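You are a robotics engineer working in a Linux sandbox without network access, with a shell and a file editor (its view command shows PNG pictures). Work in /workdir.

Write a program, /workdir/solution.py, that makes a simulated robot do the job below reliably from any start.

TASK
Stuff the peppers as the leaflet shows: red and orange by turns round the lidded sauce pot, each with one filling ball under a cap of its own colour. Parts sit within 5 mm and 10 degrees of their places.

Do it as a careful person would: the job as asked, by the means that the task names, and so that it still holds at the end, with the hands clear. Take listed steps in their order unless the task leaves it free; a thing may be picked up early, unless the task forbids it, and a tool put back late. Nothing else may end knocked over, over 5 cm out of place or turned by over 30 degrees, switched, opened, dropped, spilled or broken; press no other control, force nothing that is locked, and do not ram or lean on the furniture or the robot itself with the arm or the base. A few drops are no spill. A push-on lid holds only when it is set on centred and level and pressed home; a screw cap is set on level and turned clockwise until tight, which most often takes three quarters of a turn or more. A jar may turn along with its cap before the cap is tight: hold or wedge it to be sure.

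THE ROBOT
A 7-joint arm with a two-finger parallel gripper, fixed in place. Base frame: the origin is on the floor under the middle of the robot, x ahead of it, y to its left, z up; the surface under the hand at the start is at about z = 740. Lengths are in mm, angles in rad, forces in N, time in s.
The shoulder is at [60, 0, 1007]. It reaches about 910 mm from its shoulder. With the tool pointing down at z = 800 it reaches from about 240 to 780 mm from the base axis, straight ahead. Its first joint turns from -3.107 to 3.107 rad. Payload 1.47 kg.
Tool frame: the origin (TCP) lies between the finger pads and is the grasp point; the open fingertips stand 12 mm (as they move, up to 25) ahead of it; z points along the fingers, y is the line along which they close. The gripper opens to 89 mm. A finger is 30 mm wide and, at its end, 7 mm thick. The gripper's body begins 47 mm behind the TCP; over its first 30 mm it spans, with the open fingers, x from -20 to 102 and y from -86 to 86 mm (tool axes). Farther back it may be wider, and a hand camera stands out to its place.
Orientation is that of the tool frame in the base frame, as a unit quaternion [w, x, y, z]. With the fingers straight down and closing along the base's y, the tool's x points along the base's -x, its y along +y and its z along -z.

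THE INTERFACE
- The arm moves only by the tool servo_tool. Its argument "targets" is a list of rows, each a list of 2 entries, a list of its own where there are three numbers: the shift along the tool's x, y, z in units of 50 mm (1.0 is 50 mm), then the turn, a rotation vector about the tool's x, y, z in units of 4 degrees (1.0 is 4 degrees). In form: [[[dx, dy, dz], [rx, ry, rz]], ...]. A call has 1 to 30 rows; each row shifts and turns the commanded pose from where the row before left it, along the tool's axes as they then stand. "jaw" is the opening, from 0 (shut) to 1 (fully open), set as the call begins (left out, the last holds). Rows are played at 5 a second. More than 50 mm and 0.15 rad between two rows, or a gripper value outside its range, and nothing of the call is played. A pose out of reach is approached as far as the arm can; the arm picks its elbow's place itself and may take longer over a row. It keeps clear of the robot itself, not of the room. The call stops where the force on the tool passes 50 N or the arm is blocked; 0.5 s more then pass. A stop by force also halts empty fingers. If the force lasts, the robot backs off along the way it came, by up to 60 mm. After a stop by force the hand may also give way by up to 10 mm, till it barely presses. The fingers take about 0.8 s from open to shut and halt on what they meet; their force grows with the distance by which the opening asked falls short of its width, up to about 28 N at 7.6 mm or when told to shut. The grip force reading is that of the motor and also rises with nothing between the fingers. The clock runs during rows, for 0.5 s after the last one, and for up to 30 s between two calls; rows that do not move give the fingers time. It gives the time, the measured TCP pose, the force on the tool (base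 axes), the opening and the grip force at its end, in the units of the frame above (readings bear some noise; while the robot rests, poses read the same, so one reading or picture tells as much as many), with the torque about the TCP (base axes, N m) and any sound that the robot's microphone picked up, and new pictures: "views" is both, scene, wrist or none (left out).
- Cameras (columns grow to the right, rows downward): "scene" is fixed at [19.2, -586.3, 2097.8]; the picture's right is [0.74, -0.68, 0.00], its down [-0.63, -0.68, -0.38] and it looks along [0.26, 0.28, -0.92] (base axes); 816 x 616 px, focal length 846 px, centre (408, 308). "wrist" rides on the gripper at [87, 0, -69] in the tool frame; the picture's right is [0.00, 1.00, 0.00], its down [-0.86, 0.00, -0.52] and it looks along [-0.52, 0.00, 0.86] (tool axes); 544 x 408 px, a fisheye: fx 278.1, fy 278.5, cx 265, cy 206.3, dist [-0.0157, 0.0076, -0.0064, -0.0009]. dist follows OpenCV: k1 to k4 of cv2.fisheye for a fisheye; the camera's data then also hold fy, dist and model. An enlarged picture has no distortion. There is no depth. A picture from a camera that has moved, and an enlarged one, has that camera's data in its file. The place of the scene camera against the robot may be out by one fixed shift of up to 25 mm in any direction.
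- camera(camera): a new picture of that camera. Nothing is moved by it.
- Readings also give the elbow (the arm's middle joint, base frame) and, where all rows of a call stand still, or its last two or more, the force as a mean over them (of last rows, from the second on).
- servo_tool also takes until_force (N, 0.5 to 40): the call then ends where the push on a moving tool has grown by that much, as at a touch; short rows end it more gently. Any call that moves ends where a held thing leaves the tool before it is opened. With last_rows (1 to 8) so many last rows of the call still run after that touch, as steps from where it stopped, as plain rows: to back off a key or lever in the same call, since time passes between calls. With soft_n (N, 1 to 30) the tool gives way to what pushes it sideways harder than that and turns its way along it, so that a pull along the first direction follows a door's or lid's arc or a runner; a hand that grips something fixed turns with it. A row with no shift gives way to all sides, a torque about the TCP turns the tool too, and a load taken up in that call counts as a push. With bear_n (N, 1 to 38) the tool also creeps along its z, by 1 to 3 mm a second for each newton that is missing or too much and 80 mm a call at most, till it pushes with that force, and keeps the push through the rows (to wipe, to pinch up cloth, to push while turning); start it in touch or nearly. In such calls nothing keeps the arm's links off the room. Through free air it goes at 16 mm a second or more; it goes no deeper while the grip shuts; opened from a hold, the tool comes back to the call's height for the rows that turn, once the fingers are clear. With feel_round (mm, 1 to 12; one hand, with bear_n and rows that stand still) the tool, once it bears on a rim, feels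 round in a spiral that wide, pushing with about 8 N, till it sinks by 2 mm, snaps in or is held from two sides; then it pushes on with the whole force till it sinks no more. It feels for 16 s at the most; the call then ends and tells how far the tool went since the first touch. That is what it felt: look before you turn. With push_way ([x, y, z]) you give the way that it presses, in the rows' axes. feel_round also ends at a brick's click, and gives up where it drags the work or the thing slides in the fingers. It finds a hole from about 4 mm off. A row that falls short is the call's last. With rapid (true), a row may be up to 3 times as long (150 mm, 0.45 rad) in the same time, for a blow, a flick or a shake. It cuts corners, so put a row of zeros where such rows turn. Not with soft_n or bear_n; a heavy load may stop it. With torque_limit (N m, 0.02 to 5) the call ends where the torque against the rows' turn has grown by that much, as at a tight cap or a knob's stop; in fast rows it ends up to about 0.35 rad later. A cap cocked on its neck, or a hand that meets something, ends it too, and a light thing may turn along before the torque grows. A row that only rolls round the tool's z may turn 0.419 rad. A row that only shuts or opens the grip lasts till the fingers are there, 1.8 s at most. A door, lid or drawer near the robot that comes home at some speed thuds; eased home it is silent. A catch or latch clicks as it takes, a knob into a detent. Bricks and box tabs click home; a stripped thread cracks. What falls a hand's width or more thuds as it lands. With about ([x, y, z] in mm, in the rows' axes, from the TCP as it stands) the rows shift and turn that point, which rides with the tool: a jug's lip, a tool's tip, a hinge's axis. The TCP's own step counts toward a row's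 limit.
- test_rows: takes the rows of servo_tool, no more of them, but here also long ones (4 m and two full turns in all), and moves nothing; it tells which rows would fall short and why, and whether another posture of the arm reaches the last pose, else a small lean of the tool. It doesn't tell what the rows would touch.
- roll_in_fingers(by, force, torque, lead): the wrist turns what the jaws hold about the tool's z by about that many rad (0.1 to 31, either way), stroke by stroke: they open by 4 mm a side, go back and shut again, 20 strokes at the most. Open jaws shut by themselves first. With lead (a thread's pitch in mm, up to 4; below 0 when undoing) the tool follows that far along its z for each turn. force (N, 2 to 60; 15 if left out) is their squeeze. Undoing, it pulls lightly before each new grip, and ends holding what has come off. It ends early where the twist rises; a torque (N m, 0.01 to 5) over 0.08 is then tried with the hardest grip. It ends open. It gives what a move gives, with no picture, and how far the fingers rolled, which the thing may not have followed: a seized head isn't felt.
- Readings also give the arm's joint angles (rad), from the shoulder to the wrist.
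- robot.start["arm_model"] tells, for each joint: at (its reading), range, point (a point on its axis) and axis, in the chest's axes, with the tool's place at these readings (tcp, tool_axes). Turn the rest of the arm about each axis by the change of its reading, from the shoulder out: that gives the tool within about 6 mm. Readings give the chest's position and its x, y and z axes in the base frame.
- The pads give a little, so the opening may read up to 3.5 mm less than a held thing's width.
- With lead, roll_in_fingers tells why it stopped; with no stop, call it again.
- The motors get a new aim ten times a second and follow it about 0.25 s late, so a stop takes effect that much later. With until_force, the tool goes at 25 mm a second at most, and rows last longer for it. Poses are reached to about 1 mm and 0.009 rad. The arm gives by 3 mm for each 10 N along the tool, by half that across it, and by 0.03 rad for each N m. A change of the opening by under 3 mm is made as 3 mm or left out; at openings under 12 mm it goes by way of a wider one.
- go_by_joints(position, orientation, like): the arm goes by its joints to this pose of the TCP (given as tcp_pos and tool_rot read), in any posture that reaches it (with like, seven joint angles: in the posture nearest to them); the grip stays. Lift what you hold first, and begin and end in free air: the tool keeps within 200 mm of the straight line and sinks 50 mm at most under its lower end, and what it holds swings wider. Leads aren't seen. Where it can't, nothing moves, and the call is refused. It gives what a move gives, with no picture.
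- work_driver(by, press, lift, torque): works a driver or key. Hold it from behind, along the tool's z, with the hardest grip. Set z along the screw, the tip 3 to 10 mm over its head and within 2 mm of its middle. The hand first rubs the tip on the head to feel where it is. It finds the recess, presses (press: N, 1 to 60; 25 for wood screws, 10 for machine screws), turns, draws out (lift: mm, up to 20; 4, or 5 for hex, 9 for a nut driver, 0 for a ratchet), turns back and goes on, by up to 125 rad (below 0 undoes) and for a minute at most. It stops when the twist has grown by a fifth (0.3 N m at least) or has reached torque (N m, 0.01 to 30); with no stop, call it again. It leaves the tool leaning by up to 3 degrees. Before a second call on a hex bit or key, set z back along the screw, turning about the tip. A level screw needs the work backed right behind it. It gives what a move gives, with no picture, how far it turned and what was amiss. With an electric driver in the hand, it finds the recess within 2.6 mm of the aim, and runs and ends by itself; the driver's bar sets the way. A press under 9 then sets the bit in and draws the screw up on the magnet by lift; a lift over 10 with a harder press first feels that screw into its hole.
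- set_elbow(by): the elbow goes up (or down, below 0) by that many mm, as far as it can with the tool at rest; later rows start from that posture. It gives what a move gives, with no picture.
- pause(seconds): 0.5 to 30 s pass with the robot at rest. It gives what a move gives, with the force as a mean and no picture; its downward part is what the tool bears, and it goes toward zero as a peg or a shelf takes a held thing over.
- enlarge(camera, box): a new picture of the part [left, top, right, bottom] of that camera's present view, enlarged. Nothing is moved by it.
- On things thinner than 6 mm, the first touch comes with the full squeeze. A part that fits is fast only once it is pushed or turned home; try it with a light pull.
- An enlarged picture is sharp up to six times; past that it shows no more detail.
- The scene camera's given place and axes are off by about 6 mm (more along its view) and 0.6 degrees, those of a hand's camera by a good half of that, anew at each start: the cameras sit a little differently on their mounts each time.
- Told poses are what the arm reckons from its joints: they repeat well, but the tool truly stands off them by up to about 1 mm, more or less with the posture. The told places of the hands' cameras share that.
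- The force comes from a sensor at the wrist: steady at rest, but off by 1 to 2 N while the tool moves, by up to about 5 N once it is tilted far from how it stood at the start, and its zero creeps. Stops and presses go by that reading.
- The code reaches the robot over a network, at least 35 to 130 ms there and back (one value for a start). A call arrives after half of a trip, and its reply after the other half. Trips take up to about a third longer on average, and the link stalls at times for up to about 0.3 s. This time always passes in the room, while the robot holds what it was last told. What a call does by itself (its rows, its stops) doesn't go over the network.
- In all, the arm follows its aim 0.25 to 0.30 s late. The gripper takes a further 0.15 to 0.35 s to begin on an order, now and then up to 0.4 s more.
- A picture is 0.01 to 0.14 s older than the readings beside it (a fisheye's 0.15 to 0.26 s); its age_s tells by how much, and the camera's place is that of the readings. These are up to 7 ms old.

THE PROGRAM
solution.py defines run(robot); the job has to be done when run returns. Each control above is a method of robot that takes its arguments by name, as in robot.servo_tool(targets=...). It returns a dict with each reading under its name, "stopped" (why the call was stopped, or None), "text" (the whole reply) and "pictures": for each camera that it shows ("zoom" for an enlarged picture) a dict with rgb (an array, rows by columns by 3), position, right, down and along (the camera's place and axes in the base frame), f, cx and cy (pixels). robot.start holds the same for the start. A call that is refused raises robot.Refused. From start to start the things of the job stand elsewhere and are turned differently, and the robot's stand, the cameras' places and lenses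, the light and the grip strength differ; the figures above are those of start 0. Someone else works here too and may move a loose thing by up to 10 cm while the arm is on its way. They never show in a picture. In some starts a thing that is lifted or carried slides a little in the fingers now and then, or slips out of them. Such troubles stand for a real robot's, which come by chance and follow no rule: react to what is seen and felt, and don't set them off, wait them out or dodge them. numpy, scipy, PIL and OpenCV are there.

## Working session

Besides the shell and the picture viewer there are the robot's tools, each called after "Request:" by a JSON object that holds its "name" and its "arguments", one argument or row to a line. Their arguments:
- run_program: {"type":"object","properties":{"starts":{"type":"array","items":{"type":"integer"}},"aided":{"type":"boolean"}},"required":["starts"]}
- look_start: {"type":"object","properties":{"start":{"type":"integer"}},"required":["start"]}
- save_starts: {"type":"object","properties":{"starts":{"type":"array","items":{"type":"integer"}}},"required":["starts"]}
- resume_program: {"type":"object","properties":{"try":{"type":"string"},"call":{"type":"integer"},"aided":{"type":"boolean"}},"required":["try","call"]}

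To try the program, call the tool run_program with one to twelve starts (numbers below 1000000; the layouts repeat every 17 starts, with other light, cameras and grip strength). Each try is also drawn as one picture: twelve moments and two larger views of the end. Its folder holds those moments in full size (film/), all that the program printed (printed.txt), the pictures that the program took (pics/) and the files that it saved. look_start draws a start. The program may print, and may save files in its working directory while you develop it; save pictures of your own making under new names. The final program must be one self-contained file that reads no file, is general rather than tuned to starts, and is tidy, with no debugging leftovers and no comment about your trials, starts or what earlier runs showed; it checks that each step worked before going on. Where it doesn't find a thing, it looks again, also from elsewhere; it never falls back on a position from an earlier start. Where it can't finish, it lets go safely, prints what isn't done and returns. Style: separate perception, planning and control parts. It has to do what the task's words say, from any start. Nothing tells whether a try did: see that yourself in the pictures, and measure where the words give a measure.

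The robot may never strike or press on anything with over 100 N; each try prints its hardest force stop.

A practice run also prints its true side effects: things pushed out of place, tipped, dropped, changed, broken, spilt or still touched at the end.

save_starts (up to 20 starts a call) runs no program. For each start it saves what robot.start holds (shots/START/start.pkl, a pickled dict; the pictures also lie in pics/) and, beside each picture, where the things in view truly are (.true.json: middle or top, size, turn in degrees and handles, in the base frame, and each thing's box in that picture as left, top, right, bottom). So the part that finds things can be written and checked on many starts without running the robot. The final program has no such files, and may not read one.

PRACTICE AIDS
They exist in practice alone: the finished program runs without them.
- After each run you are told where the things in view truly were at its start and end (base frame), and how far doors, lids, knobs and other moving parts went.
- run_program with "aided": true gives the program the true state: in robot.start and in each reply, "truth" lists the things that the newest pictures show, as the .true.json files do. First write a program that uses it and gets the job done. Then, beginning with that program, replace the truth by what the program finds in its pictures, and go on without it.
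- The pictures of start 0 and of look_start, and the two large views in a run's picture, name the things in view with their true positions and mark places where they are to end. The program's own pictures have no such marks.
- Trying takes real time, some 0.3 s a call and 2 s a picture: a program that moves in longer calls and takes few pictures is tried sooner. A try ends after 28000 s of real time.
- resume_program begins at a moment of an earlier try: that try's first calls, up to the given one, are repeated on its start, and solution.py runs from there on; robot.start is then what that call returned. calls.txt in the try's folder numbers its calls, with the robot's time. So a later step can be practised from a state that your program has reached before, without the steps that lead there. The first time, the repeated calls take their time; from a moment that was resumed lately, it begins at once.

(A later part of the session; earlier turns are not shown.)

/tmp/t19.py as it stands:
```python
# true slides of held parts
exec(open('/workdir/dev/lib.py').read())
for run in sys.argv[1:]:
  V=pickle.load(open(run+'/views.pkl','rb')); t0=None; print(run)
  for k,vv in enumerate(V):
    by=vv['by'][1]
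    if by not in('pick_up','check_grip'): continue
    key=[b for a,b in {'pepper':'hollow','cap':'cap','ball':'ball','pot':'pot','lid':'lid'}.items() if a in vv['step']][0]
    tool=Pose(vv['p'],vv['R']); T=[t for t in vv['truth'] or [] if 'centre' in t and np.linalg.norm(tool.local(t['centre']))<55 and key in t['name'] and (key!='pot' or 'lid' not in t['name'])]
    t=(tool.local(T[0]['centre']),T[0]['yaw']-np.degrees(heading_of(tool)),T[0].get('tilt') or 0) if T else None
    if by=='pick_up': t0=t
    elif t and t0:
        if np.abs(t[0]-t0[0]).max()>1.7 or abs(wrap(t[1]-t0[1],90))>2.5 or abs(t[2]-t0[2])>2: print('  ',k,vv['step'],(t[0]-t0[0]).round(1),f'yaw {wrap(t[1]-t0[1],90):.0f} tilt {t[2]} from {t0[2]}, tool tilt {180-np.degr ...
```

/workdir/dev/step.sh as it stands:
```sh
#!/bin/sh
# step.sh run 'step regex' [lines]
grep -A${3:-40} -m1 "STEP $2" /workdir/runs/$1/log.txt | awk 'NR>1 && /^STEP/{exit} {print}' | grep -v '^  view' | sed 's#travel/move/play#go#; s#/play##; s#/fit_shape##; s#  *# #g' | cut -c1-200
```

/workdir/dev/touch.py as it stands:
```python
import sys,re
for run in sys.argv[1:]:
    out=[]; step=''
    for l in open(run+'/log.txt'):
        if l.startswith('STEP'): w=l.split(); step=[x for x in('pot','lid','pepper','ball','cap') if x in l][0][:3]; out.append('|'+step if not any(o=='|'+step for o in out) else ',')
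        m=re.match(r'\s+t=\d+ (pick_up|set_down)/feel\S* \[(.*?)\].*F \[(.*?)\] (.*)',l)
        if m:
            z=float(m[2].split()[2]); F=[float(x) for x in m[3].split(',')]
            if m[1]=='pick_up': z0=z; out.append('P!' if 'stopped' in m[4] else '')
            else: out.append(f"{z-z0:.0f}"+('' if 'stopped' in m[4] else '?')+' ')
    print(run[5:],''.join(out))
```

Request:
{"name": "run_program", "arguments": {
  "starts": [9,10,11,12,13,15,16,17,18,19,20,21],
  "aided": true
}}

```text
start 9: the program ran to its end; ended at 676 s after 246 calls; force stops 0; side effects: none; picture: runs/014_start9/film.png
truly, at the start (base frame, mm): pepper roaster middle [433.0, 35.0, 758.0], turned -87.0 degrees; red hollow pepper middle [325.0, 413.0, 777.0], turned -86.0 degrees; red pepper cap middle [490.0, 341.0, 767.0], turned -86.0 degrees; filling ball middle [360.0, -255.0, 765.0], turned -82.0 degrees; orange hollow pepper middle [331.0, 331.0, 777.0], turned -49.0 degrees; orange pepper cap middle [485.0, 423.0, 767.0], turned -33.0 degrees; filling ball middle [371.0, -333.0, 765.0], turned -21.0 degrees; red hollow pepper middle [336.0, 249.0, 777.0], turned -12.0 degrees; red pepper cap middle [565.0, 428.0, 767.0], turned 20.0 degrees; filling ball middle [382.0, -410.0, 765.0], turned 40.0 degrees; orange hollow pepper middle [410.0, 336.0, 777.0], turned 25.0 degrees; orange pepper cap middle [495.0, 259.0, 767.0], turned 73.0 degrees; filling ball middle [435.0, -245.0, 765.0], turned 101.0 degrees; red hollow pepper middle [405.0, 418.0, 777.0], turned 62.0 degrees; red pepper cap middle [575.0, 264.0, 767.0], turned 126.0 degrees; filling ball middle [446.0, -322.0, 765.0], turned 162.0 degrees
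truly, at the end (base frame, mm): pepper roaster middle [433.0, 35.0, 758.0], turned -87.0 degrees; red hollow pepper middle [359.0, 71.0, 778.0], turned -177.0 degrees; red pepper cap middle [501.0, 78.0, 827.0], turned -89.0 degrees; orange pepper cap middle [429.0, 116.0, 827.0], turned -88.0 degrees; red hollow pepper middle [436.0, -47.0, 778.0], turned -83.0 degrees; red pepper cap middle [565.0, 428.0, 767.0], turned 20.0 degrees; orange hollow pepper middle [429.0, 116.0, 778.0], turned 2.0 degrees; orange pepper cap middle [495.0, 259.0, 767.0], turned 73.0 degrees; red hollow pepper middle [502.0, 79.0, 778.0], turned 94.0 degrees; red pepper cap middle [435.0, -49.0, 827.0], turned 97.0 degrees; orange hollow pepper middle [506.0, -3.0, 778.0], turned 6.0 degrees; orange pepper cap middle [504.0, -4.0, 827.0], turned -176.0 degrees; filling ball middle [358.0, 70.0, 777.0], turned -78.0 degrees; grey pepper tray middle [450.0, 338.0, 746.0], turned -86.0 degrees; pepper leaflet middle [749.0, 73.0, 873.0], turned -90.0 degrees
sauce pot in the middle: it isn't where it was a moment ago; trying again
red cap in place 1: it doesn't sit true; trying again
red cap in place 5: the arm didn't get where it was sent (it fell short); trying again
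red cap in place 5: the arm didn't get where it was sent (it fell short); trying again
red cap in place 5: the arm didn't get where it was sent (it fell short); trying again
red cap in place 5: the arm didn't get where it was sent (it fell short); trying again
red cap in place 5: the arm didn't get where it was sent (it fell short); trying again
Stopped: it failed too often. Not done: red cap in place 5; orange cap in place 6.
real 640 cpu 66 views 166

start 10: the program ran to its end; ended at 622 s after 223 calls; force stops 0; side effects: none; picture: runs/014_start10/film.png
truly, at the start (base frame, mm): pepper roaster middle [397.0, 364.0, 758.0], turned -43.0 degrees; red hollow pepper middle [5.0, 539.0, 777.0], turned -46.0 degrees; red pepper cap middle [176.0, 592.0, 767.0], turned -46.0 degrees; filling ball middle [473.0, 89.0, 765.0], turned -37.0 degrees; orange hollow pepper middle [62.0, 480.0, 777.0], turned -9.0 degrees; orange pepper cap middle [119.0, 651.0, 767.0], turned 7.0 degrees; filling ball middle [535.0, 42.0, 765.0], turned 24.0 degrees; red hollow pepper middle [120.0, 422.0, 777.0], turned 28.0 degrees; red pepper cap middle [176.0, 707.0, 767.0], turned 60.0 degrees; filling ball middle [596.0, -5.0, 765.0], turned 85.0 degrees; orange hollow pepper middle [119.0, 536.0, 777.0], turned 65.0 degrees; orange pepper cap middle [234.0, 534.0, 767.0], turned 113.0 degrees; filling ball middle [518.0, 149.0, 765.0], turned 146.0 degrees; red hollow pepper middle [62.0, 595.0, 777.0], turned 102.0 degrees; red pepper cap middle [291.0, 590.0, 767.0], turned 166.0 degrees; filling ball middle [580.0, 102.0, 765.0], turned -153.0 degrees
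truly, at the end (base frame, mm): pepper roaster middle [397.0, 364.0, 758.0], turned -43.0 degrees; red hollow pepper middle [319.0, 339.0, 778.0], turned -133.0 degrees; red pepper cap middle [416.0, 445.0, 827.0], turned -41.0 degrees; orange hollow pepper middle [379.0, 284.0, 778.0], turned -44.0 degrees; orange pepper cap middle [378.0, 284.0, 827.0], turned -46.0 degrees; red hollow pepper middle [456.0, 309.0, 778.0], turned -43.0 degrees; red pepper cap middle [319.0, 338.0, 827.0], turned 49.0 degrees; orange hollow pepper middle [337.0, 422.0, 778.0], turned -43.0 degrees; orange pepper cap middle [473.0, 388.0, 827.0], turned 49.0 degrees; red hollow pepper middle [415.0, 445.0, 778.0], turned 139.0 degrees; red pepper cap middle [456.0, 307.0, 827.0], turned 137.0 degrees; orange hollow pepper middle [473.0, 388.0, 778.0], turned 49.0 degrees; orange pepper cap middle [336.0, 420.0, 827.0], turned -133.0 degrees; sauce pot lid middle [395.0, 363.0, 812.0], turned 1.0 degrees; pepper leaflet middle [569.0, 551.0, 873.0], turned -46.0 degrees; steel filling tray middle [607.0, 137.0, 746.0], turned -37.0 degrees
Done: the pot is lidded and the six peppers are stuffed and capped.
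real 585 cpu 54 views 151

start 11: the program ran to its end; ended at 697 s after 232 calls; force stops 0; side effects: none; picture: runs/014_start11/film.png
truly, at the start (base frame, mm): pepper roaster middle [489.0, -15.0, 758.0], turned -86.0 degrees; red hollow pepper middle [310.0, 399.0, 777.0], turned -83.0 degrees; red pepper cap middle [478.0, 336.0, 767.0], turned -83.0 degrees; filling ball middle [368.0, -333.0, 765.0], turned -71.0 degrees; orange hollow pepper middle [319.0, 317.0, 777.0], turned -46.0 degrees; orange pepper cap middle [468.0, 418.0, 767.0], turned -30.0 degrees; filling ball middle [394.0, -406.0, 765.0], turned -10.0 degrees; red hollow pepper middle [329.0, 236.0, 777.0], turned -9.0 degrees; red pepper cap middle [548.0, 427.0, 767.0], turned 23.0 degrees; filling ball middle [420.0, -480.0, 765.0], turned 51.0 degrees; orange hollow pepper middle [399.0, 327.0, 777.0], turned 28.0 degrees; orange pepper cap middle [488.0, 255.0, 767.0], turned 76.0 degrees; filling ball middle [439.0, -308.0, 765.0], turned 112.0 degrees; red hollow pepper middle [389.0, 408.0, 777.0], turned 65.0 degrees; red pepper cap middle [567.0, 264.0, 767.0], turned 129.0 degrees; filling ball middle [465.0, -381.0, 765.0], turned 173.0 degrees
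truly, at the end (base frame, mm): pepper roaster middle [489.0, -15.0, 758.0], turned -86.0 degrees; red hollow pepper middle [415.0, 21.0, 778.0], turned -176.0 degrees; red pepper cap middle [556.0, 30.0, 827.0], turned -85.0 degrees; orange hollow pepper middle [420.0, -60.0, 778.0], turned -88.0 degrees; orange pepper cap middle [420.0, -60.0, 827.0], turned -88.0 degrees; red hollow pepper middle [494.0, -96.0, 778.0], turned -87.0 degrees; red pepper cap middle [415.0, 21.0, 827.0], turned 3.0 degrees; orange hollow pepper middle [484.0, 69.0, 778.0], turned -87.0 degrees; orange pepper cap middle [562.0, -50.0, 827.0], turned 6.0 degrees; red hollow pepper middle [557.0, 30.0, 778.0], turned 96.0 degrees; red pepper cap middle [492.0, -96.0, 827.0], turned 95.0 degrees; orange hollow pepper middle [563.0, -51.0, 778.0], turned 6.0 degrees; orange pepper cap middle [483.0, 69.0, 827.0], turned -178.0 degrees; sauce pot lid middle [490.0, -16.0, 812.0], turned -34.0 degrees; pepper leaflet middle [750.0, -16.0, 873.0], turned -89.0 degrees; grey pepper tray middle [438.0, 331.0, 746.0], turned -83.0 degrees
Done: the pot is lidded and the six peppers are stuffed and capped.
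real 649 cpu 70 views 167

start 12: the program ran to its end; ended at 648 s after 224 calls; force stops 0; side effects: none; picture: runs/014_start12/film.png
truly, at the start (base frame, mm): pepper roaster middle [464.0, -66.0, 758.0], turned -89.0 degrees; red hollow pepper middle [325.0, 313.0, 777.0], turned -86.0 degrees; red pepper cap middle [490.0, 241.0, 767.0], turned -86.0 degrees; filling ball middle [374.0, -355.0, 765.0], turned -79.0 degrees; orange hollow pepper middle [331.0, 231.0, 777.0], turned -49.0 degrees; orange pepper cap middle [485.0, 323.0, 767.0], turned -33.0 degrees; filling ball middle [388.0, -432.0, 765.0], turned -18.0 degrees; red hollow pepper middle [336.0, 149.0, 777.0], turned -12.0 degrees; red pepper cap middle [565.0, 328.0, 767.0], turned 20.0 degrees; filling ball middle [403.0, -509.0, 765.0], turned 43.0 degrees; orange hollow pepper middle [410.0, 236.0, 777.0], turned 25.0 degrees; orange pepper cap middle [495.0, 159.0, 767.0], turned 73.0 degrees; filling ball middle [448.0, -341.0, 765.0], turned 104.0 degrees; red hollow pepper middle [405.0, 318.0, 777.0], turned 62.0 degrees; red pepper cap middle [575.0, 164.0, 767.0], turned 126.0 degrees; filling ball middle [462.0, -418.0, 765.0], turned 165.0 degrees
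truly, at the end (base frame, mm): pepper roaster middle [464.0, -66.0, 758.0], turned -89.0 degrees; red hollow pepper middle [393.0, -27.0, 778.0], turned -177.0 degrees; red pepper cap middle [534.0, -25.0, 827.0], turned -89.0 degrees; orange hollow pepper middle [394.0, -108.0, 778.0], turned -85.0 degrees; orange pepper cap middle [392.0, -109.0, 827.0], turned -86.0 degrees; red hollow pepper middle [465.0, -148.0, 778.0], turned -90.0 degrees; red pepper cap middle [393.0, -26.0, 827.0], turned 2.0 degrees; orange hollow pepper middle [464.0, 16.0, 778.0], turned -90.0 degrees; orange pepper cap middle [535.0, -106.0, 827.0], turned 2.0 degrees; red hollow pepper middle [534.0, -26.0, 778.0], turned 92.0 degrees; red pepper cap middle [464.0, -150.0, 827.0], turned 91.0 degrees; orange hollow pepper middle [537.0, -106.0, 778.0], turned 1.0 degrees; orange pepper cap middle [463.0, 16.0, 827.0], turned -175.0 degrees; sauce pot lid middle [464.0, -67.0, 812.0], turned -46.0 degrees; pepper leaflet middle [752.0, -61.0, 873.0], turned -88.0 degrees; grey pepper tray middle [450.0, 238.0, 746.0], turned -86.0 degrees
Done: the pot is lidded and the six peppers are stuffed and capped.
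real 606 cpu 57 views 155

start 13: the program ran to its end; ended at 684 s after 240 calls; force stops 0; side effects: none; picture: runs/014_start13/film.png
truly, at the start (base frame, mm): pepper roaster middle [440.0, -73.0, 758.0], turned -88.0 degrees; red hollow pepper middle [325.0, 313.0, 777.0], turned -86.0 degrees; red pepper cap middle [490.0, 241.0, 767.0], turned -86.0 degrees; filling ball middle [409.0, -307.0, 765.0], turned -98.0 degrees; orange hollow pepper middle [331.0, 231.0, 777.0], turned -49.0 degrees; orange pepper cap middle [485.0, 323.0, 767.0], turned -33.0 degrees; filling ball middle [399.0, -384.0, 765.0], turned -37.0 degrees; red hollow pepper middle [336.0, 149.0, 777.0], turned -12.0 degrees; red pepper cap middle [565.0, 328.0, 767.0], turned 20.0 degrees; filling ball middle [389.0, -462.0, 765.0], turned 24.0 degrees; orange hollow pepper middle [410.0, 236.0, 777.0], turned 25.0 degrees; orange pepper cap middle [495.0, 159.0, 767.0], turned 73.0 degrees; filling ball middle [484.0, -317.0, 765.0], turned 85.0 degrees; red hollow pepper middle [405.0, 318.0, 777.0], turned 62.0 degrees; red pepper cap middle [575.0, 164.0, 767.0], turned 126.0 degrees; filling ball middle [473.0, -394.0, 765.0], turned 146.0 degrees
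truly, at the end (base frame, mm): pepper roaster middle [440.0, -73.0, 758.0], turned -88.0 degrees; red hollow pepper middle [367.0, -34.0, 778.0], turned -176.0 degrees; red pepper cap middle [508.0, -32.0, 827.0], turned -88.0 degrees; orange hollow pepper middle [370.0, -116.0, 778.0], turned -89.0 degrees; orange pepper cap middle [369.0, -115.0, 827.0], turned -89.0 degrees; red hollow pepper middle [442.0, -155.0, 778.0], turned -89.0 degrees; red pepper cap middle [366.0, -36.0, 827.0], turned 4.0 degrees; orange hollow pepper middle [436.0, 8.0, 778.0], turned 2.0 degrees; orange pepper cap middle [510.0, -110.0, 827.0], turned 4.0 degrees; red hollow pepper middle [509.0, -31.0, 778.0], turned 93.0 degrees; red pepper cap middle [441.0, -155.0, 827.0], turned 92.0 degrees; orange hollow pepper middle [511.0, -111.0, 778.0], turned 2.0 degrees; orange pepper cap middle [436.0, 7.0, 827.0], turned 179.0 degrees; sauce pot lid middle [439.0, -76.0, 812.0], turned -66.0 degrees; grey pepper tray middle [450.0, 238.0, 746.0], turned -86.0 degrees; pepper leaflet middle [753.0, -48.0, 873.0], turned -86.0 degrees
filling ball in place 6: it isn't where it was a moment ago; trying again
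Done: the pot is lidded and the six peppers are stuffed and capped.
real 646 cpu 69 views 169

start 15: the program ran to its end; ended at 632 s after 224 calls; force stops 0; side effects: none; picture: runs/014_start15/film.png
truly, at the start (base frame, mm): pepper roaster middle [409.0, -67.0, 758.0], turned -90.0 degrees; red hollow pepper middle [279.0, 295.0, 777.0], turned -89.0 degrees; red pepper cap middle [441.0, 217.0, 767.0], turned -89.0 degrees; filling ball middle [298.0, -342.0, 765.0], turned -81.0 degrees; orange hollow pepper middle [281.0, 213.0, 777.0], turned -52.0 degrees; orange pepper cap middle [439.0, 299.0, 767.0], turned -36.0 degrees; filling ball middle [310.0, -419.0, 765.0], turned -20.0 degrees; red hollow pepper middle [283.0, 131.0, 777.0], turned -15.0 degrees; red pepper cap middle [519.0, 300.0, 767.0], turned 17.0 degrees; filling ball middle [321.0, -496.0, 765.0], turned 41.0 degrees; orange hollow pepper middle [361.0, 215.0, 777.0], turned 22.0 degrees; orange pepper cap middle [443.0, 135.0, 767.0], turned 70.0 degrees; filling ball middle [372.0, -330.0, 765.0], turned 102.0 degrees; red hollow pepper middle [359.0, 297.0, 777.0], turned 59.0 degrees; red pepper cap middle [523.0, 136.0, 767.0], turned 123.0 degrees; filling ball middle [384.0, -408.0, 765.0], turned 163.0 degrees
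truly, at the end (base frame, mm): pepper roaster middle [409.0, -67.0, 758.0], turned -90.0 degrees; red hollow pepper middle [479.0, -27.0, 778.0], turned -91.0 degrees; red pepper cap middle [478.0, -27.0, 827.0], turned -89.0 degrees; orange hollow pepper middle [338.0, -107.0, 778.0], turned -91.0 degrees; orange pepper cap middle [337.0, -109.0, 827.0], turned -91.0 degrees; red hollow pepper middle [337.0, -26.0, 778.0], turned -89.0 degrees; red pepper cap middle [336.0, -27.0, 827.0], turned 1.0 degrees; orange hollow pepper middle [410.0, 14.0, 778.0], turned -91.0 degrees; orange pepper cap middle [479.0, -110.0, 827.0], turned 1.0 degrees; red hollow pepper middle [409.0, -150.0, 778.0], turned -89.0 degrees; red pepper cap middle [409.0, -150.0, 827.0], turned 93.0 degrees; orange hollow pepper middle [480.0, -108.0, 778.0], turned 0.0 degrees; orange pepper cap middle [409.0, 14.0, 827.0], turned 177.0 degrees; sauce pot middle [408.0, -67.0, 773.0], turned -50.0 degrees; sauce pot lid middle [408.0, -66.0, 812.0], turned -54.0 degrees; grey pepper tray middle [401.0, 216.0, 746.0], turned -89.0 degrees
Done: the pot is lidded and the six peppers are stuffed and capped.
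real 595 cpu 58 views 155

start 16: the program ran to its end; ended at 689 s after 237 calls; force stops 0; side effects: none; picture: runs/014_start16/film.png
truly, at the start (base frame, mm): pepper roaster middle [488.0, 247.0, 758.0], turned -44.0 degrees; red hollow pepper middle [119.0, 407.0, 777.0], turned -41.0 degrees; red pepper cap middle [287.0, 472.0, 767.0], turned -41.0 degrees; filling ball middle [590.0, -13.0, 765.0], turned -37.0 degrees; orange hollow pepper middle [181.0, 352.0, 777.0], turned -4.0 degrees; orange pepper cap middle [225.0, 527.0, 767.0], turned 12.0 degrees; filling ball middle [653.0, -60.0, 765.0], turned 24.0 degrees; red hollow pepper middle [242.0, 298.0, 777.0], turned 33.0 degrees; red pepper cap middle [278.0, 587.0, 767.0], turned 65.0 degrees; filling ball middle [715.0, -107.0, 765.0], turned 85.0 degrees; orange hollow pepper middle [234.0, 412.0, 777.0], turned 70.0 degrees; orange pepper cap middle [348.0, 418.0, 767.0], turned 118.0 degrees; filling ball middle [636.0, 47.0, 765.0], turned 146.0 degrees; red hollow pepper middle [172.0, 467.0, 777.0], turned 107.0 degrees; red pepper cap middle [401.0, 478.0, 767.0], turned 171.0 degrees; filling ball middle [698.0, 0.0, 765.0], turned -153.0 degrees
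truly, at the end (base frame, mm): pepper roaster middle [488.0, 247.0, 758.0], turned -44.0 degrees; red hollow pepper middle [408.0, 225.0, 778.0], turned -132.0 degrees; red pepper cap middle [508.0, 326.0, 827.0], turned -44.0 degrees; orange hollow pepper middle [427.0, 305.0, 778.0], turned -135.0 degrees; orange pepper cap middle [467.0, 166.0, 827.0], turned -44.0 degrees; red hollow pepper middle [547.0, 190.0, 778.0], turned -44.0 degrees; red pepper cap middle [409.0, 224.0, 827.0], turned 47.0 degrees; orange hollow pepper middle [567.0, 270.0, 778.0], turned 45.0 degrees; orange pepper cap middle [568.0, 269.0, 827.0], turned 136.0 degrees; red hollow pepper middle [507.0, 326.0, 778.0], turned 138.0 degrees; red pepper cap middle [546.0, 189.0, 827.0], turned 136.0 degrees; orange hollow pepper middle [468.0, 166.0, 778.0], turned 136.0 degrees; orange pepper cap middle [427.0, 303.0, 827.0], turned -135.0 degrees; sauce pot middle [488.0, 248.0, 773.0], turned -19.0 degrees; sauce pot lid middle [489.0, 249.0, 812.0], turned -16.0 degrees; pepper leaflet middle [641.0, 478.0, 873.0], turned -46.0 degrees
Done: the pot is lidded and the six peppers are stuffed and capped.
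real 640 cpu 71 views 167

start 17: the program ran to its end; ended at 712 s after 238 calls; force stops 0; side effects: none; picture: runs/014_start17/film.png
truly, at the start (base frame, mm): pepper roaster middle [440.0, -166.0, 758.0], turned -90.0 degrees; red hollow pepper middle [275.0, 213.0, 777.0], turned -86.0 degrees; red pepper cap middle [440.0, 141.0, 767.0], turned -86.0 degrees; filling ball middle [315.0, -407.0, 765.0], turned -86.0 degrees; orange hollow pepper middle [281.0, 131.0, 777.0], turned -49.0 degrees; orange pepper cap middle [435.0, 223.0, 767.0], turned -33.0 degrees; filling ball middle [321.0, -485.0, 765.0], turned -25.0 degrees; red hollow pepper middle [286.0, 49.0, 777.0], turned -12.0 degrees; red pepper cap middle [515.0, 228.0, 767.0], turned 20.0 degrees; filling ball middle [326.0, -563.0, 765.0], turned 36.0 degrees; orange hollow pepper middle [360.0, 136.0, 777.0], turned 25.0 degrees; orange pepper cap middle [445.0, 59.0, 767.0], turned 73.0 degrees; filling ball middle [390.0, -402.0, 765.0], turned 97.0 degrees; red hollow pepper middle [355.0, 218.0, 777.0], turned 62.0 degrees; red pepper cap middle [525.0, 64.0, 767.0], turned 126.0 degrees; filling ball middle [395.0, -479.0, 765.0], turned 158.0 degrees
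truly, at the end (base frame, mm): pepper roaster middle [440.0, -166.0, 758.0], turned -90.0 degrees; red hollow pepper middle [370.0, -124.0, 778.0], turned -179.0 degrees; red pepper cap middle [509.0, -127.0, 827.0], turned -86.0 degrees; orange hollow pepper middle [369.0, -206.0, 778.0], turned -93.0 degrees; orange pepper cap middle [369.0, -207.0, 827.0], turned -94.0 degrees; red hollow pepper middle [441.0, -249.0, 778.0], turned -91.0 degrees; red pepper cap middle [369.0, -125.0, 827.0], turned 2.0 degrees; orange hollow pepper middle [441.0, -83.0, 778.0], turned 2.0 degrees; orange pepper cap middle [509.0, -207.0, 827.0], turned 1.0 degrees; red hollow pepper middle [510.0, -127.0, 778.0], turned 91.0 degrees; red pepper cap middle [440.0, -250.0, 827.0], turned 88.0 degrees; orange hollow pepper middle [509.0, -208.0, 778.0], turned 0.0 degrees; orange pepper cap middle [440.0, -84.0, 827.0], turned -179.0 degrees; sauce pot lid middle [439.0, -167.0, 812.0], turned -59.0 degrees; pepper leaflet middle [702.0, -154.0, 873.0], turned -89.0 degrees; grey pepper tray middle [400.0, 138.0, 746.0], turned -86.0 degrees
orange pepper in place 2: it isn't where it was a moment ago; trying again
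Done: the pot is lidded and the six peppers are stuffed and capped.
real 625 cpu 74 views 170

start 18: the program ran to its end; ended at 626 s after 221 calls; force stops 0; side effects: none; picture: runs/014_start18/film.png
truly, at the start (base frame, mm): pepper roaster middle [421.0, 328.0, 758.0], turned -41.0 degrees; red hollow pepper middle [34.0, 495.0, 777.0], turned -41.0 degrees; red pepper cap middle [201.0, 562.0, 767.0], turned -41.0 degrees; filling ball middle [504.0, 77.0, 765.0], turned -39.0 degrees; orange hollow pepper middle [96.0, 441.0, 777.0], turned -4.0 degrees; orange pepper cap middle [139.0, 616.0, 767.0], turned 12.0 degrees; filling ball middle [565.0, 28.0, 765.0], turned 22.0 degrees; red hollow pepper middle [157.0, 387.0, 777.0], turned 33.0 degrees; red pepper cap middle [191.0, 676.0, 767.0], turned 65.0 degrees; filling ball middle [625.0, -22.0, 765.0], turned 83.0 degrees; orange hollow pepper middle [148.0, 502.0, 777.0], turned 70.0 degrees; orange pepper cap middle [263.0, 508.0, 767.0], turned 118.0 degrees; filling ball middle [552.0, 135.0, 765.0], turned 144.0 degrees; red hollow pepper middle [86.0, 556.0, 777.0], turned 107.0 degrees; red pepper cap middle [315.0, 568.0, 767.0], turned 171.0 degrees; filling ball middle [612.0, 86.0, 765.0], turned -155.0 degrees
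truly, at the end (base frame, mm): pepper roaster middle [421.0, 328.0, 758.0], turned -41.0 degrees; red hollow pepper middle [342.0, 303.0, 778.0], turned -130.0 degrees; red pepper cap middle [438.0, 407.0, 827.0], turned -37.0 degrees; orange hollow pepper middle [403.0, 248.0, 778.0], turned -43.0 degrees; orange pepper cap middle [403.0, 249.0, 827.0], turned -43.0 degrees; red hollow pepper middle [481.0, 273.0, 778.0], turned -41.0 degrees; red pepper cap middle [343.0, 300.0, 827.0], turned 51.0 degrees; orange hollow pepper middle [358.0, 384.0, 778.0], turned -42.0 degrees; orange pepper cap middle [499.0, 354.0, 827.0], turned 47.0 degrees; red hollow pepper middle [437.0, 408.0, 778.0], turned 141.0 degrees; red pepper cap middle [481.0, 271.0, 827.0], turned 140.0 degrees; orange hollow pepper middle [499.0, 355.0, 778.0], turned 50.0 degrees; orange pepper cap middle [357.0, 383.0, 827.0], turned -133.0 degrees; sauce pot middle [421.0, 328.0, 773.0], turned -14.0 degrees; sauce pot lid middle [422.0, 327.0, 812.0], turned -9.0 degrees; pepper leaflet middle [602.0, 533.0, 873.0], turned -41.0 degrees
Done: the pot is lidded and the six peppers are stuffed and capped.
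real 574 cpu 54 views 151

start 19: the program ran to its end; ended at 632 s after 217 calls; force stops 0; side effects: none; picture: runs/014_start19/film.png
truly, at the start (base frame, mm): pepper roaster middle [411.0, 318.0, 758.0], turned -39.0 degrees; red hollow pepper middle [19.0, 486.0, 777.0], turned -38.0 degrees; red pepper cap middle [181.0, 563.0, 767.0], turned -38.0 degrees; filling ball middle [556.0, 87.0, 765.0], turned -48.0 degrees; orange hollow pepper middle [84.0, 436.0, 777.0], turned -1.0 degrees; orange pepper cap middle [116.0, 613.0, 767.0], turned 15.0 degrees; filling ball middle [609.0, 30.0, 765.0], turned 13.0 degrees; red hollow pepper middle [149.0, 386.0, 777.0], turned 36.0 degrees; red pepper cap middle [165.0, 676.0, 767.0], turned 68.0 degrees; filling ball middle [661.0, -28.0, 765.0], turned 74.0 degrees; orange hollow pepper middle [133.0, 500.0, 777.0], turned 73.0 degrees; orange pepper cap middle [246.0, 513.0, 767.0], turned 121.0 degrees; filling ball middle [612.0, 138.0, 765.0], turned 135.0 degrees; red hollow pepper middle [68.0, 550.0, 777.0], turned 110.0 degrees; red pepper cap middle [295.0, 577.0, 767.0], turned 174.0 degrees; filling ball middle [664.0, 80.0, 765.0], turned -164.0 degrees
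truly, at the end (base frame, mm): pepper roaster middle [411.0, 318.0, 758.0], turned -39.0 degrees; red hollow pepper middle [334.0, 288.0, 778.0], turned -129.0 degrees; red pepper cap middle [425.0, 398.0, 827.0], turned -37.0 degrees; orange hollow pepper middle [399.0, 237.0, 778.0], turned -40.0 degrees; orange pepper cap middle [399.0, 237.0, 827.0], turned -40.0 degrees; red hollow pepper middle [473.0, 266.0, 778.0], turned -39.0 degrees; red pepper cap middle [334.0, 288.0, 827.0], turned 52.0 degrees; orange hollow pepper middle [347.0, 370.0, 778.0], turned -39.0 degrees; orange pepper cap middle [487.0, 348.0, 827.0], turned 52.0 degrees; red hollow pepper middle [424.0, 399.0, 778.0], turned 144.0 degrees; red pepper cap middle [473.0, 265.0, 827.0], turned 143.0 degrees; orange hollow pepper middle [488.0, 347.0, 778.0], turned 51.0 degrees; orange pepper cap middle [347.0, 370.0, 827.0], turned -131.0 degrees; sauce pot middle [411.0, 319.0, 773.0], turned -26.0 degrees; sauce pot lid middle [411.0, 319.0, 812.0], turned -19.0 degrees; pepper leaflet middle [593.0, 526.0, 873.0], turned -45.0 degrees
Done: the pot is lidded and the six peppers are stuffed and capped.
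real 594 cpu 55 views 151

start 20: the program ran to its end; ended at 614 s after 222 calls; force stops 0; side effects: none; picture: runs/014_start20/film.png
truly, at the start (base frame, mm): pepper roaster middle [450.0, 352.0, 758.0], turned -45.0 degrees; red hollow pepper middle [82.0, 508.0, 777.0], turned -40.0 degrees; red pepper cap middle [248.0, 578.0, 767.0], turned -40.0 degrees; filling ball middle [579.0, 89.0, 765.0], turned -40.0 degrees; orange hollow pepper middle [145.0, 455.0, 777.0], turned -3.0 degrees; orange pepper cap middle [185.0, 631.0, 767.0], turned 13.0 degrees; filling ball middle [638.0, 39.0, 765.0], turned 21.0 degrees; red hollow pepper middle [208.0, 403.0, 777.0], turned 34.0 degrees; red pepper cap middle [236.0, 692.0, 767.0], turned 66.0 degrees; filling ball middle [698.0, -11.0, 765.0], turned 82.0 degrees; orange hollow pepper middle [196.0, 517.0, 777.0], turned 71.0 degrees; orange pepper cap middle [311.0, 525.0, 767.0], turned 119.0 degrees; filling ball middle [627.0, 147.0, 765.0], turned 143.0 degrees; red hollow pepper middle [134.0, 569.0, 777.0], turned 108.0 degrees; red pepper cap middle [362.0, 587.0, 767.0], turned 172.0 degrees; filling ball middle [687.0, 97.0, 765.0], turned -156.0 degrees
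truly, at the end (base frame, mm): pepper roaster middle [450.0, 352.0, 758.0], turned -45.0 degrees; red hollow pepper middle [370.0, 329.0, 778.0], turned -133.0 degrees; red pepper cap middle [472.0, 429.0, 827.0], turned -46.0 degrees; orange hollow pepper middle [428.0, 272.0, 778.0], turned -46.0 degrees; orange pepper cap middle [427.0, 272.0, 827.0], turned -45.0 degrees; red hollow pepper middle [509.0, 294.0, 778.0], turned -46.0 degrees; red pepper cap middle [370.0, 329.0, 827.0], turned 47.0 degrees; orange hollow pepper middle [391.0, 410.0, 778.0], turned 46.0 degrees; orange pepper cap middle [527.0, 372.0, 827.0], turned 136.0 degrees; red hollow pepper middle [472.0, 430.0, 778.0], turned 137.0 degrees; red pepper cap middle [507.0, 292.0, 827.0], turned 137.0 degrees; orange hollow pepper middle [527.0, 372.0, 778.0], turned 46.0 degrees; orange pepper cap middle [392.0, 409.0, 827.0], turned -134.0 degrees; sauce pot lid middle [452.0, 353.0, 812.0], turned -11.0 degrees; pepper leaflet middle [637.0, 569.0, 873.0], turned -41.0 degrees; grey pepper tray middle [222.0, 547.0, 746.0], turned -40.0 degrees
Done: the pot is lidded and the six peppers are stuffed and capped.
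real 565 cpu 54 views 151

start 21: the program ran to its end; ended at 659 s after 239 calls; force stops 0; side effects: none; picture: runs/014_start21/film.png
truly, at the start (base frame, mm): pepper roaster middle [412.0, 306.0, 758.0], turned -42.0 degrees; red hollow pepper middle [45.0, 486.0, 777.0], turned -41.0 degrees; red pepper cap middle [212.0, 552.0, 767.0], turned -41.0 degrees; filling ball middle [549.0, 50.0, 765.0], turned -37.0 degrees; orange hollow pepper middle [106.0, 432.0, 777.0], turned -4.0 degrees; orange pepper cap middle [150.0, 606.0, 767.0], turned 12.0 degrees; filling ball middle [612.0, 3.0, 765.0], turned 24.0 degrees; red hollow pepper middle [168.0, 378.0, 777.0], turned 33.0 degrees; red pepper cap middle [203.0, 666.0, 767.0], turned 65.0 degrees; filling ball middle [674.0, -44.0, 765.0], turned 85.0 degrees; orange hollow pepper middle [159.0, 492.0, 777.0], turned 70.0 degrees; orange pepper cap middle [273.0, 498.0, 767.0], turned 118.0 degrees; filling ball middle [594.0, 110.0, 765.0], turned 146.0 degrees; red hollow pepper middle [97.0, 546.0, 777.0], turned 107.0 degrees; red pepper cap middle [326.0, 558.0, 767.0], turned 171.0 degrees; filling ball middle [657.0, 63.0, 765.0], turned -153.0 degrees
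truly, at the end (base frame, mm): pepper roaster middle [412.0, 306.0, 758.0], turned -42.0 degrees; red hollow pepper middle [332.0, 279.0, 778.0], turned -127.0 degrees; red pepper cap middle [429.0, 385.0, 827.0], turned -40.0 degrees; orange hollow pepper middle [393.0, 227.0, 778.0], turned -44.0 degrees; orange pepper cap middle [349.0, 360.0, 827.0], turned -42.0 degrees; red hollow pepper middle [472.0, 252.0, 778.0], turned -42.0 degrees; red pepper cap middle [334.0, 280.0, 827.0], turned 56.0 degrees; orange hollow pepper middle [350.0, 361.0, 778.0], turned 49.0 degrees; orange pepper cap middle [394.0, 225.0, 827.0], turned 46.0 degrees; red hollow pepper middle [429.0, 385.0, 778.0], turned 141.0 degrees; red pepper cap middle [470.0, 250.0, 827.0], turned 140.0 degrees; orange hollow pepper middle [488.0, 330.0, 778.0], turned 50.0 degrees; orange pepper cap middle [488.0, 330.0, 827.0], turned -131.0 degrees; sauce pot middle [413.0, 307.0, 773.0], turned -16.0 degrees; sauce pot lid middle [413.0, 306.0, 812.0], turned -1.0 degrees; pepper leaflet middle [602.0, 533.0, 873.0], turned -41.0 degrees
red cap in place 5: it doesn't sit true; trying again
Done: the pot is lidded and the six peppers are stuffed and capped.
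real 610 cpu 62 views 165
```

```bash
cd /workdir; dev/step.sh 014_start9 'red cap in place 5' 22 | grep -v "pick_up cap"; tail -3 runs/014_start9/calls.txt | cut -c1-300; python /tmp/t19.py runs/014_start* | cut -c1-100; python dev/touch.py runs/014_start*; grep -c SURVEY runs/014*/log.txt
```

```text
STEP red cap in place 5
 t=601 go [382.2 407.8 977.9] tilt 14 j7 0.6 open 88.3 g 0.1 F [0.8, -0.1, 0.7] 
 t=604 go [387.6 263.2 979.6] tilt 15 j7 0.7 open 88.3 g 0.0 F [0.5, 0.3, 0.2] 
 t=608 go [ 417.8 -199.5 982.2] tilt 14 j7 0.9 open 88.3 g 0.1 F [0.7, 0.3, 0.3] 
 t=611 go [ 430.7 -342.7 978.4] tilt 14 j7 0.8 open 88.3 g 0.1 F [0.7, 0.5, 0.8] 
SURVEY mount [-3.3 2.4 -3.9] [-0.0, 0.31, -0.36] roaster [430.2 34.3 740. ] -86.3
 [('ocap', [494, 258])]
 t=617 go [309. 453.6 909.4] tilt 14 j7 0.7 open 88.3 g 0.1 F [0.5, -0.1, 0.4] 
 t=620 go [445.1 466.6 909.1] tilt 14 j7 0.6 open 88.3 g 0.1 F [0.5, 0.4, 0.2] 
 t=622 go [313.5 318.3 910.8] tilt 14 j7 0.8 open 88.3 g 0.2 F [0.6, 0.4, 0.5] 
 t=625 go [449. 332.3 909.1] tilt 14 j7 0.7 open 88.3 g 0.2 F [0.7, 0.3, 0.2] 
 t=628 go [317.2 185.4 908.1] tilt 15 j7 0.8 open 88.3 g 0.1 F [0.2, 0.2, 0.4] 
 t=631 go [452.2 200.1 910.3] tilt 14 j7 0.8 open 88.3 g 0.0 F [-0.1, -0.1, 0.4] 
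244 673.2 s servo_tool
245 675.0 s servo_tool
246 676.4 s servo_tool
runs/014_start10
   76 filling ball in place 2 [ 0.5  0.2 -3.8] yaw 1 tilt 3 from 3, tool tilt 0
   104 filling ball in place 6 [ 0.4  0.8 -5. ] yaw -1 tilt 1 from 1, tool tilt 0
runs/014_start11
runs/014_start12
   67 orange pepper in place 6 [ 0.2  0.4 -2.6] yaw 5 tilt 0 from 0, tool tilt 1
runs/014_start13
runs/014_start15
runs/014_start16
runs/014_start17
   45 red pepper in place 3 [ 1.7 -0.2 -0.5] yaw 0 tilt 0 from 0, tool tilt 0
   82 orange pepper in place 6 [-0.  -1.   0.1] yaw -3 tilt 0 from 0, tool tilt 0
runs/014_start18
   83 filling ball in place 3 [ 0.2  0.1 -3.9] yaw 0 tilt 1 from 1, tool tilt 0
   118 orange cap in place 2 [0.7 0.6 0.6] yaw -3 tilt 0 from 0, tool tilt 0
   125 red cap in place 3 [-0.3  0.3 -0.4] yaw 3 tilt 0 from 0, tool tilt 0
runs/014_start19
   42 red pepper in place 3 [-1.7  0.5 -0.7] yaw 1 tilt 0 from 0, tool tilt 0
runs/014_start20
runs/014_start21
runs/014_start9
   31 red pepper in place 1 [0.6 0.  0.2] yaw 4 tilt 1 from 0, tool tilt 1
   114 red cap in place 1 [-0.1 -0.3 -0.6] yaw 5 tilt 0 from 0, tool tilt 0
014_start10 |pot2 |lid51 |pep2 ,2 ,2 ,2 ,2 ,2 |bal54 ,54 ,54 ,54 ,55 ,54 |cap61 ,60 ,60 ,60 ,59 ,60 
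014_start11 |pot1 |lid51 |pep1 ,2 ,2 ,2 ,1 ,2 |bal54 ,54 ,54 ,55 ,54 ,54 |cap60 ,60 ,60 ,60 ,60 ,60 
014_start12 |pot2 |lid51 |pep2 ,2 ,2 ,2 ,2 ,-0 |bal54 ,53 ,55 ,54 ,54 ,55 |cap59 ,60 ,60 ,64 ,60 ,60 
014_start13 |pot2 |lid51 |pep2 ,2 ,2 ,2 ,2 ,2 |bal54 ,53 ,54 ,53 ,54 ,54 |cap60 ,60 ,60 ,60 ,60 ,60 
014_start15 |pot2 |lid51 |pep3 ,2 ,2 ,2 ,2 ,2 |bal54 ,55 ,54 ,54 ,55 ,54 |cap60 ,60 ,60 ,59 ,60 ,60 
014_start16 |pot1 |lid51 |pep2 ,2 ,2 ,2 ,2 ,2 |bal55 ,54 ,54 ,54 ,54 ,54 |cap60 ,60 ,60 ,60 ,60 ,60 
014_start17 |pot1 |lid51 |pep2 ,2 ,2 ,2 ,2 ,2 |bal53 ,54 ,54 ,53 ,55 ,53 |cap60 ,59 ,61 ,60 ,60 ,60 
014_start18 |pot1 |lid51 |pep2 ,2 ,2 ,2 ,2 ,2 |bal54 ,54 ,54 ,54 ,54 ,54 |cap60 ,60 ,60 ,60 ,60 ,60 
014_start19 |pot2 |lid52 |pep2 ,2 ,2 ,2 ,2 ,2 |bal54 ,52 ,52 ,53 ,53 ,54 |cap60 ,60 ,60 ,60 ,60 ,60 
014_start20 |pot1 |lid51 |pep2 ,2 ,1 ,2 ,2 ,2 |bal56 ,54 ,54 ,54 ,54 ,55 |cap60 ,60 ,60 ,60 ,60 ,60 
014_start21 |pot1 |lid51 |pep2 ,3 ,2 ,1 ,2 ,3 |bal53 ,55 ,54 ,55 ,54 ,54 |cap60 ,61 ,60 ,61 ,60 -0 ,60 
014_start9 |pot6 |lid51 |pep2 ,2 ,2 ,2 ,2 ,2 |bal54 ,53 ,54 ,53 ,54 ,54 |cap61 0 ,60 ,60 ,60 ,
runs/014_start10/log.txt:1
runs/014_start11/log.txt:3
runs/014_start12/log.txt:2
runs/014_start13/log.txt:3
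runs/014_start15/log.txt:2
runs/014_start16/log.txt:3
runs/014_start17/log.txt:3
runs/014_start18/log.txt:1
runs/014_start19/log.txt:1
runs/014_start20/log.txt:1
runs/014_start21/log.txt:3
runs/014_start9/log.txt:3
```

```bash
cd /workdir && ls runs/014_start9/film; python dev/stats.py runs/014_start* | grep -E "check_placed|check  "
```

```text
00_0s.png
01_23s.png
02_53s.png
03_88s.png
04_121s.png
05_159s.png
06_199s.png
07_253s.png
08_318s.png
09_444s.png
10_550s.png
11_676s.png
cap     check                    n=120 mean [ 0.4 -0.  -0.1 -0.5] sd [1.1 0.9 0.9 1.4] max [2.2 2.3 2.4 5.2] sup 0.55/0.83
cap     check_placed             n= 60 mean [ 0.   0.1 -0.  -0.1] sd [1.2 1.  0.  1. ] max [2.4 2.3 0.1 2.6] sup 0.57/0.79
pepper  check                    n=120 mean [ 0.8 -0.1 -0.  -0.2] sd [1.1 1.  0.6 1.6] max [3.4 2.2 2.3 4.7] sup 0.54/0.76
pepper  check_placed             n= 60 mean [-0.2 -0.1 -0.  -0.2] sd [1.2 1.  0.  0.8] max [2.8 2.4 0.1 1.8] sup 0.80/0.91
```

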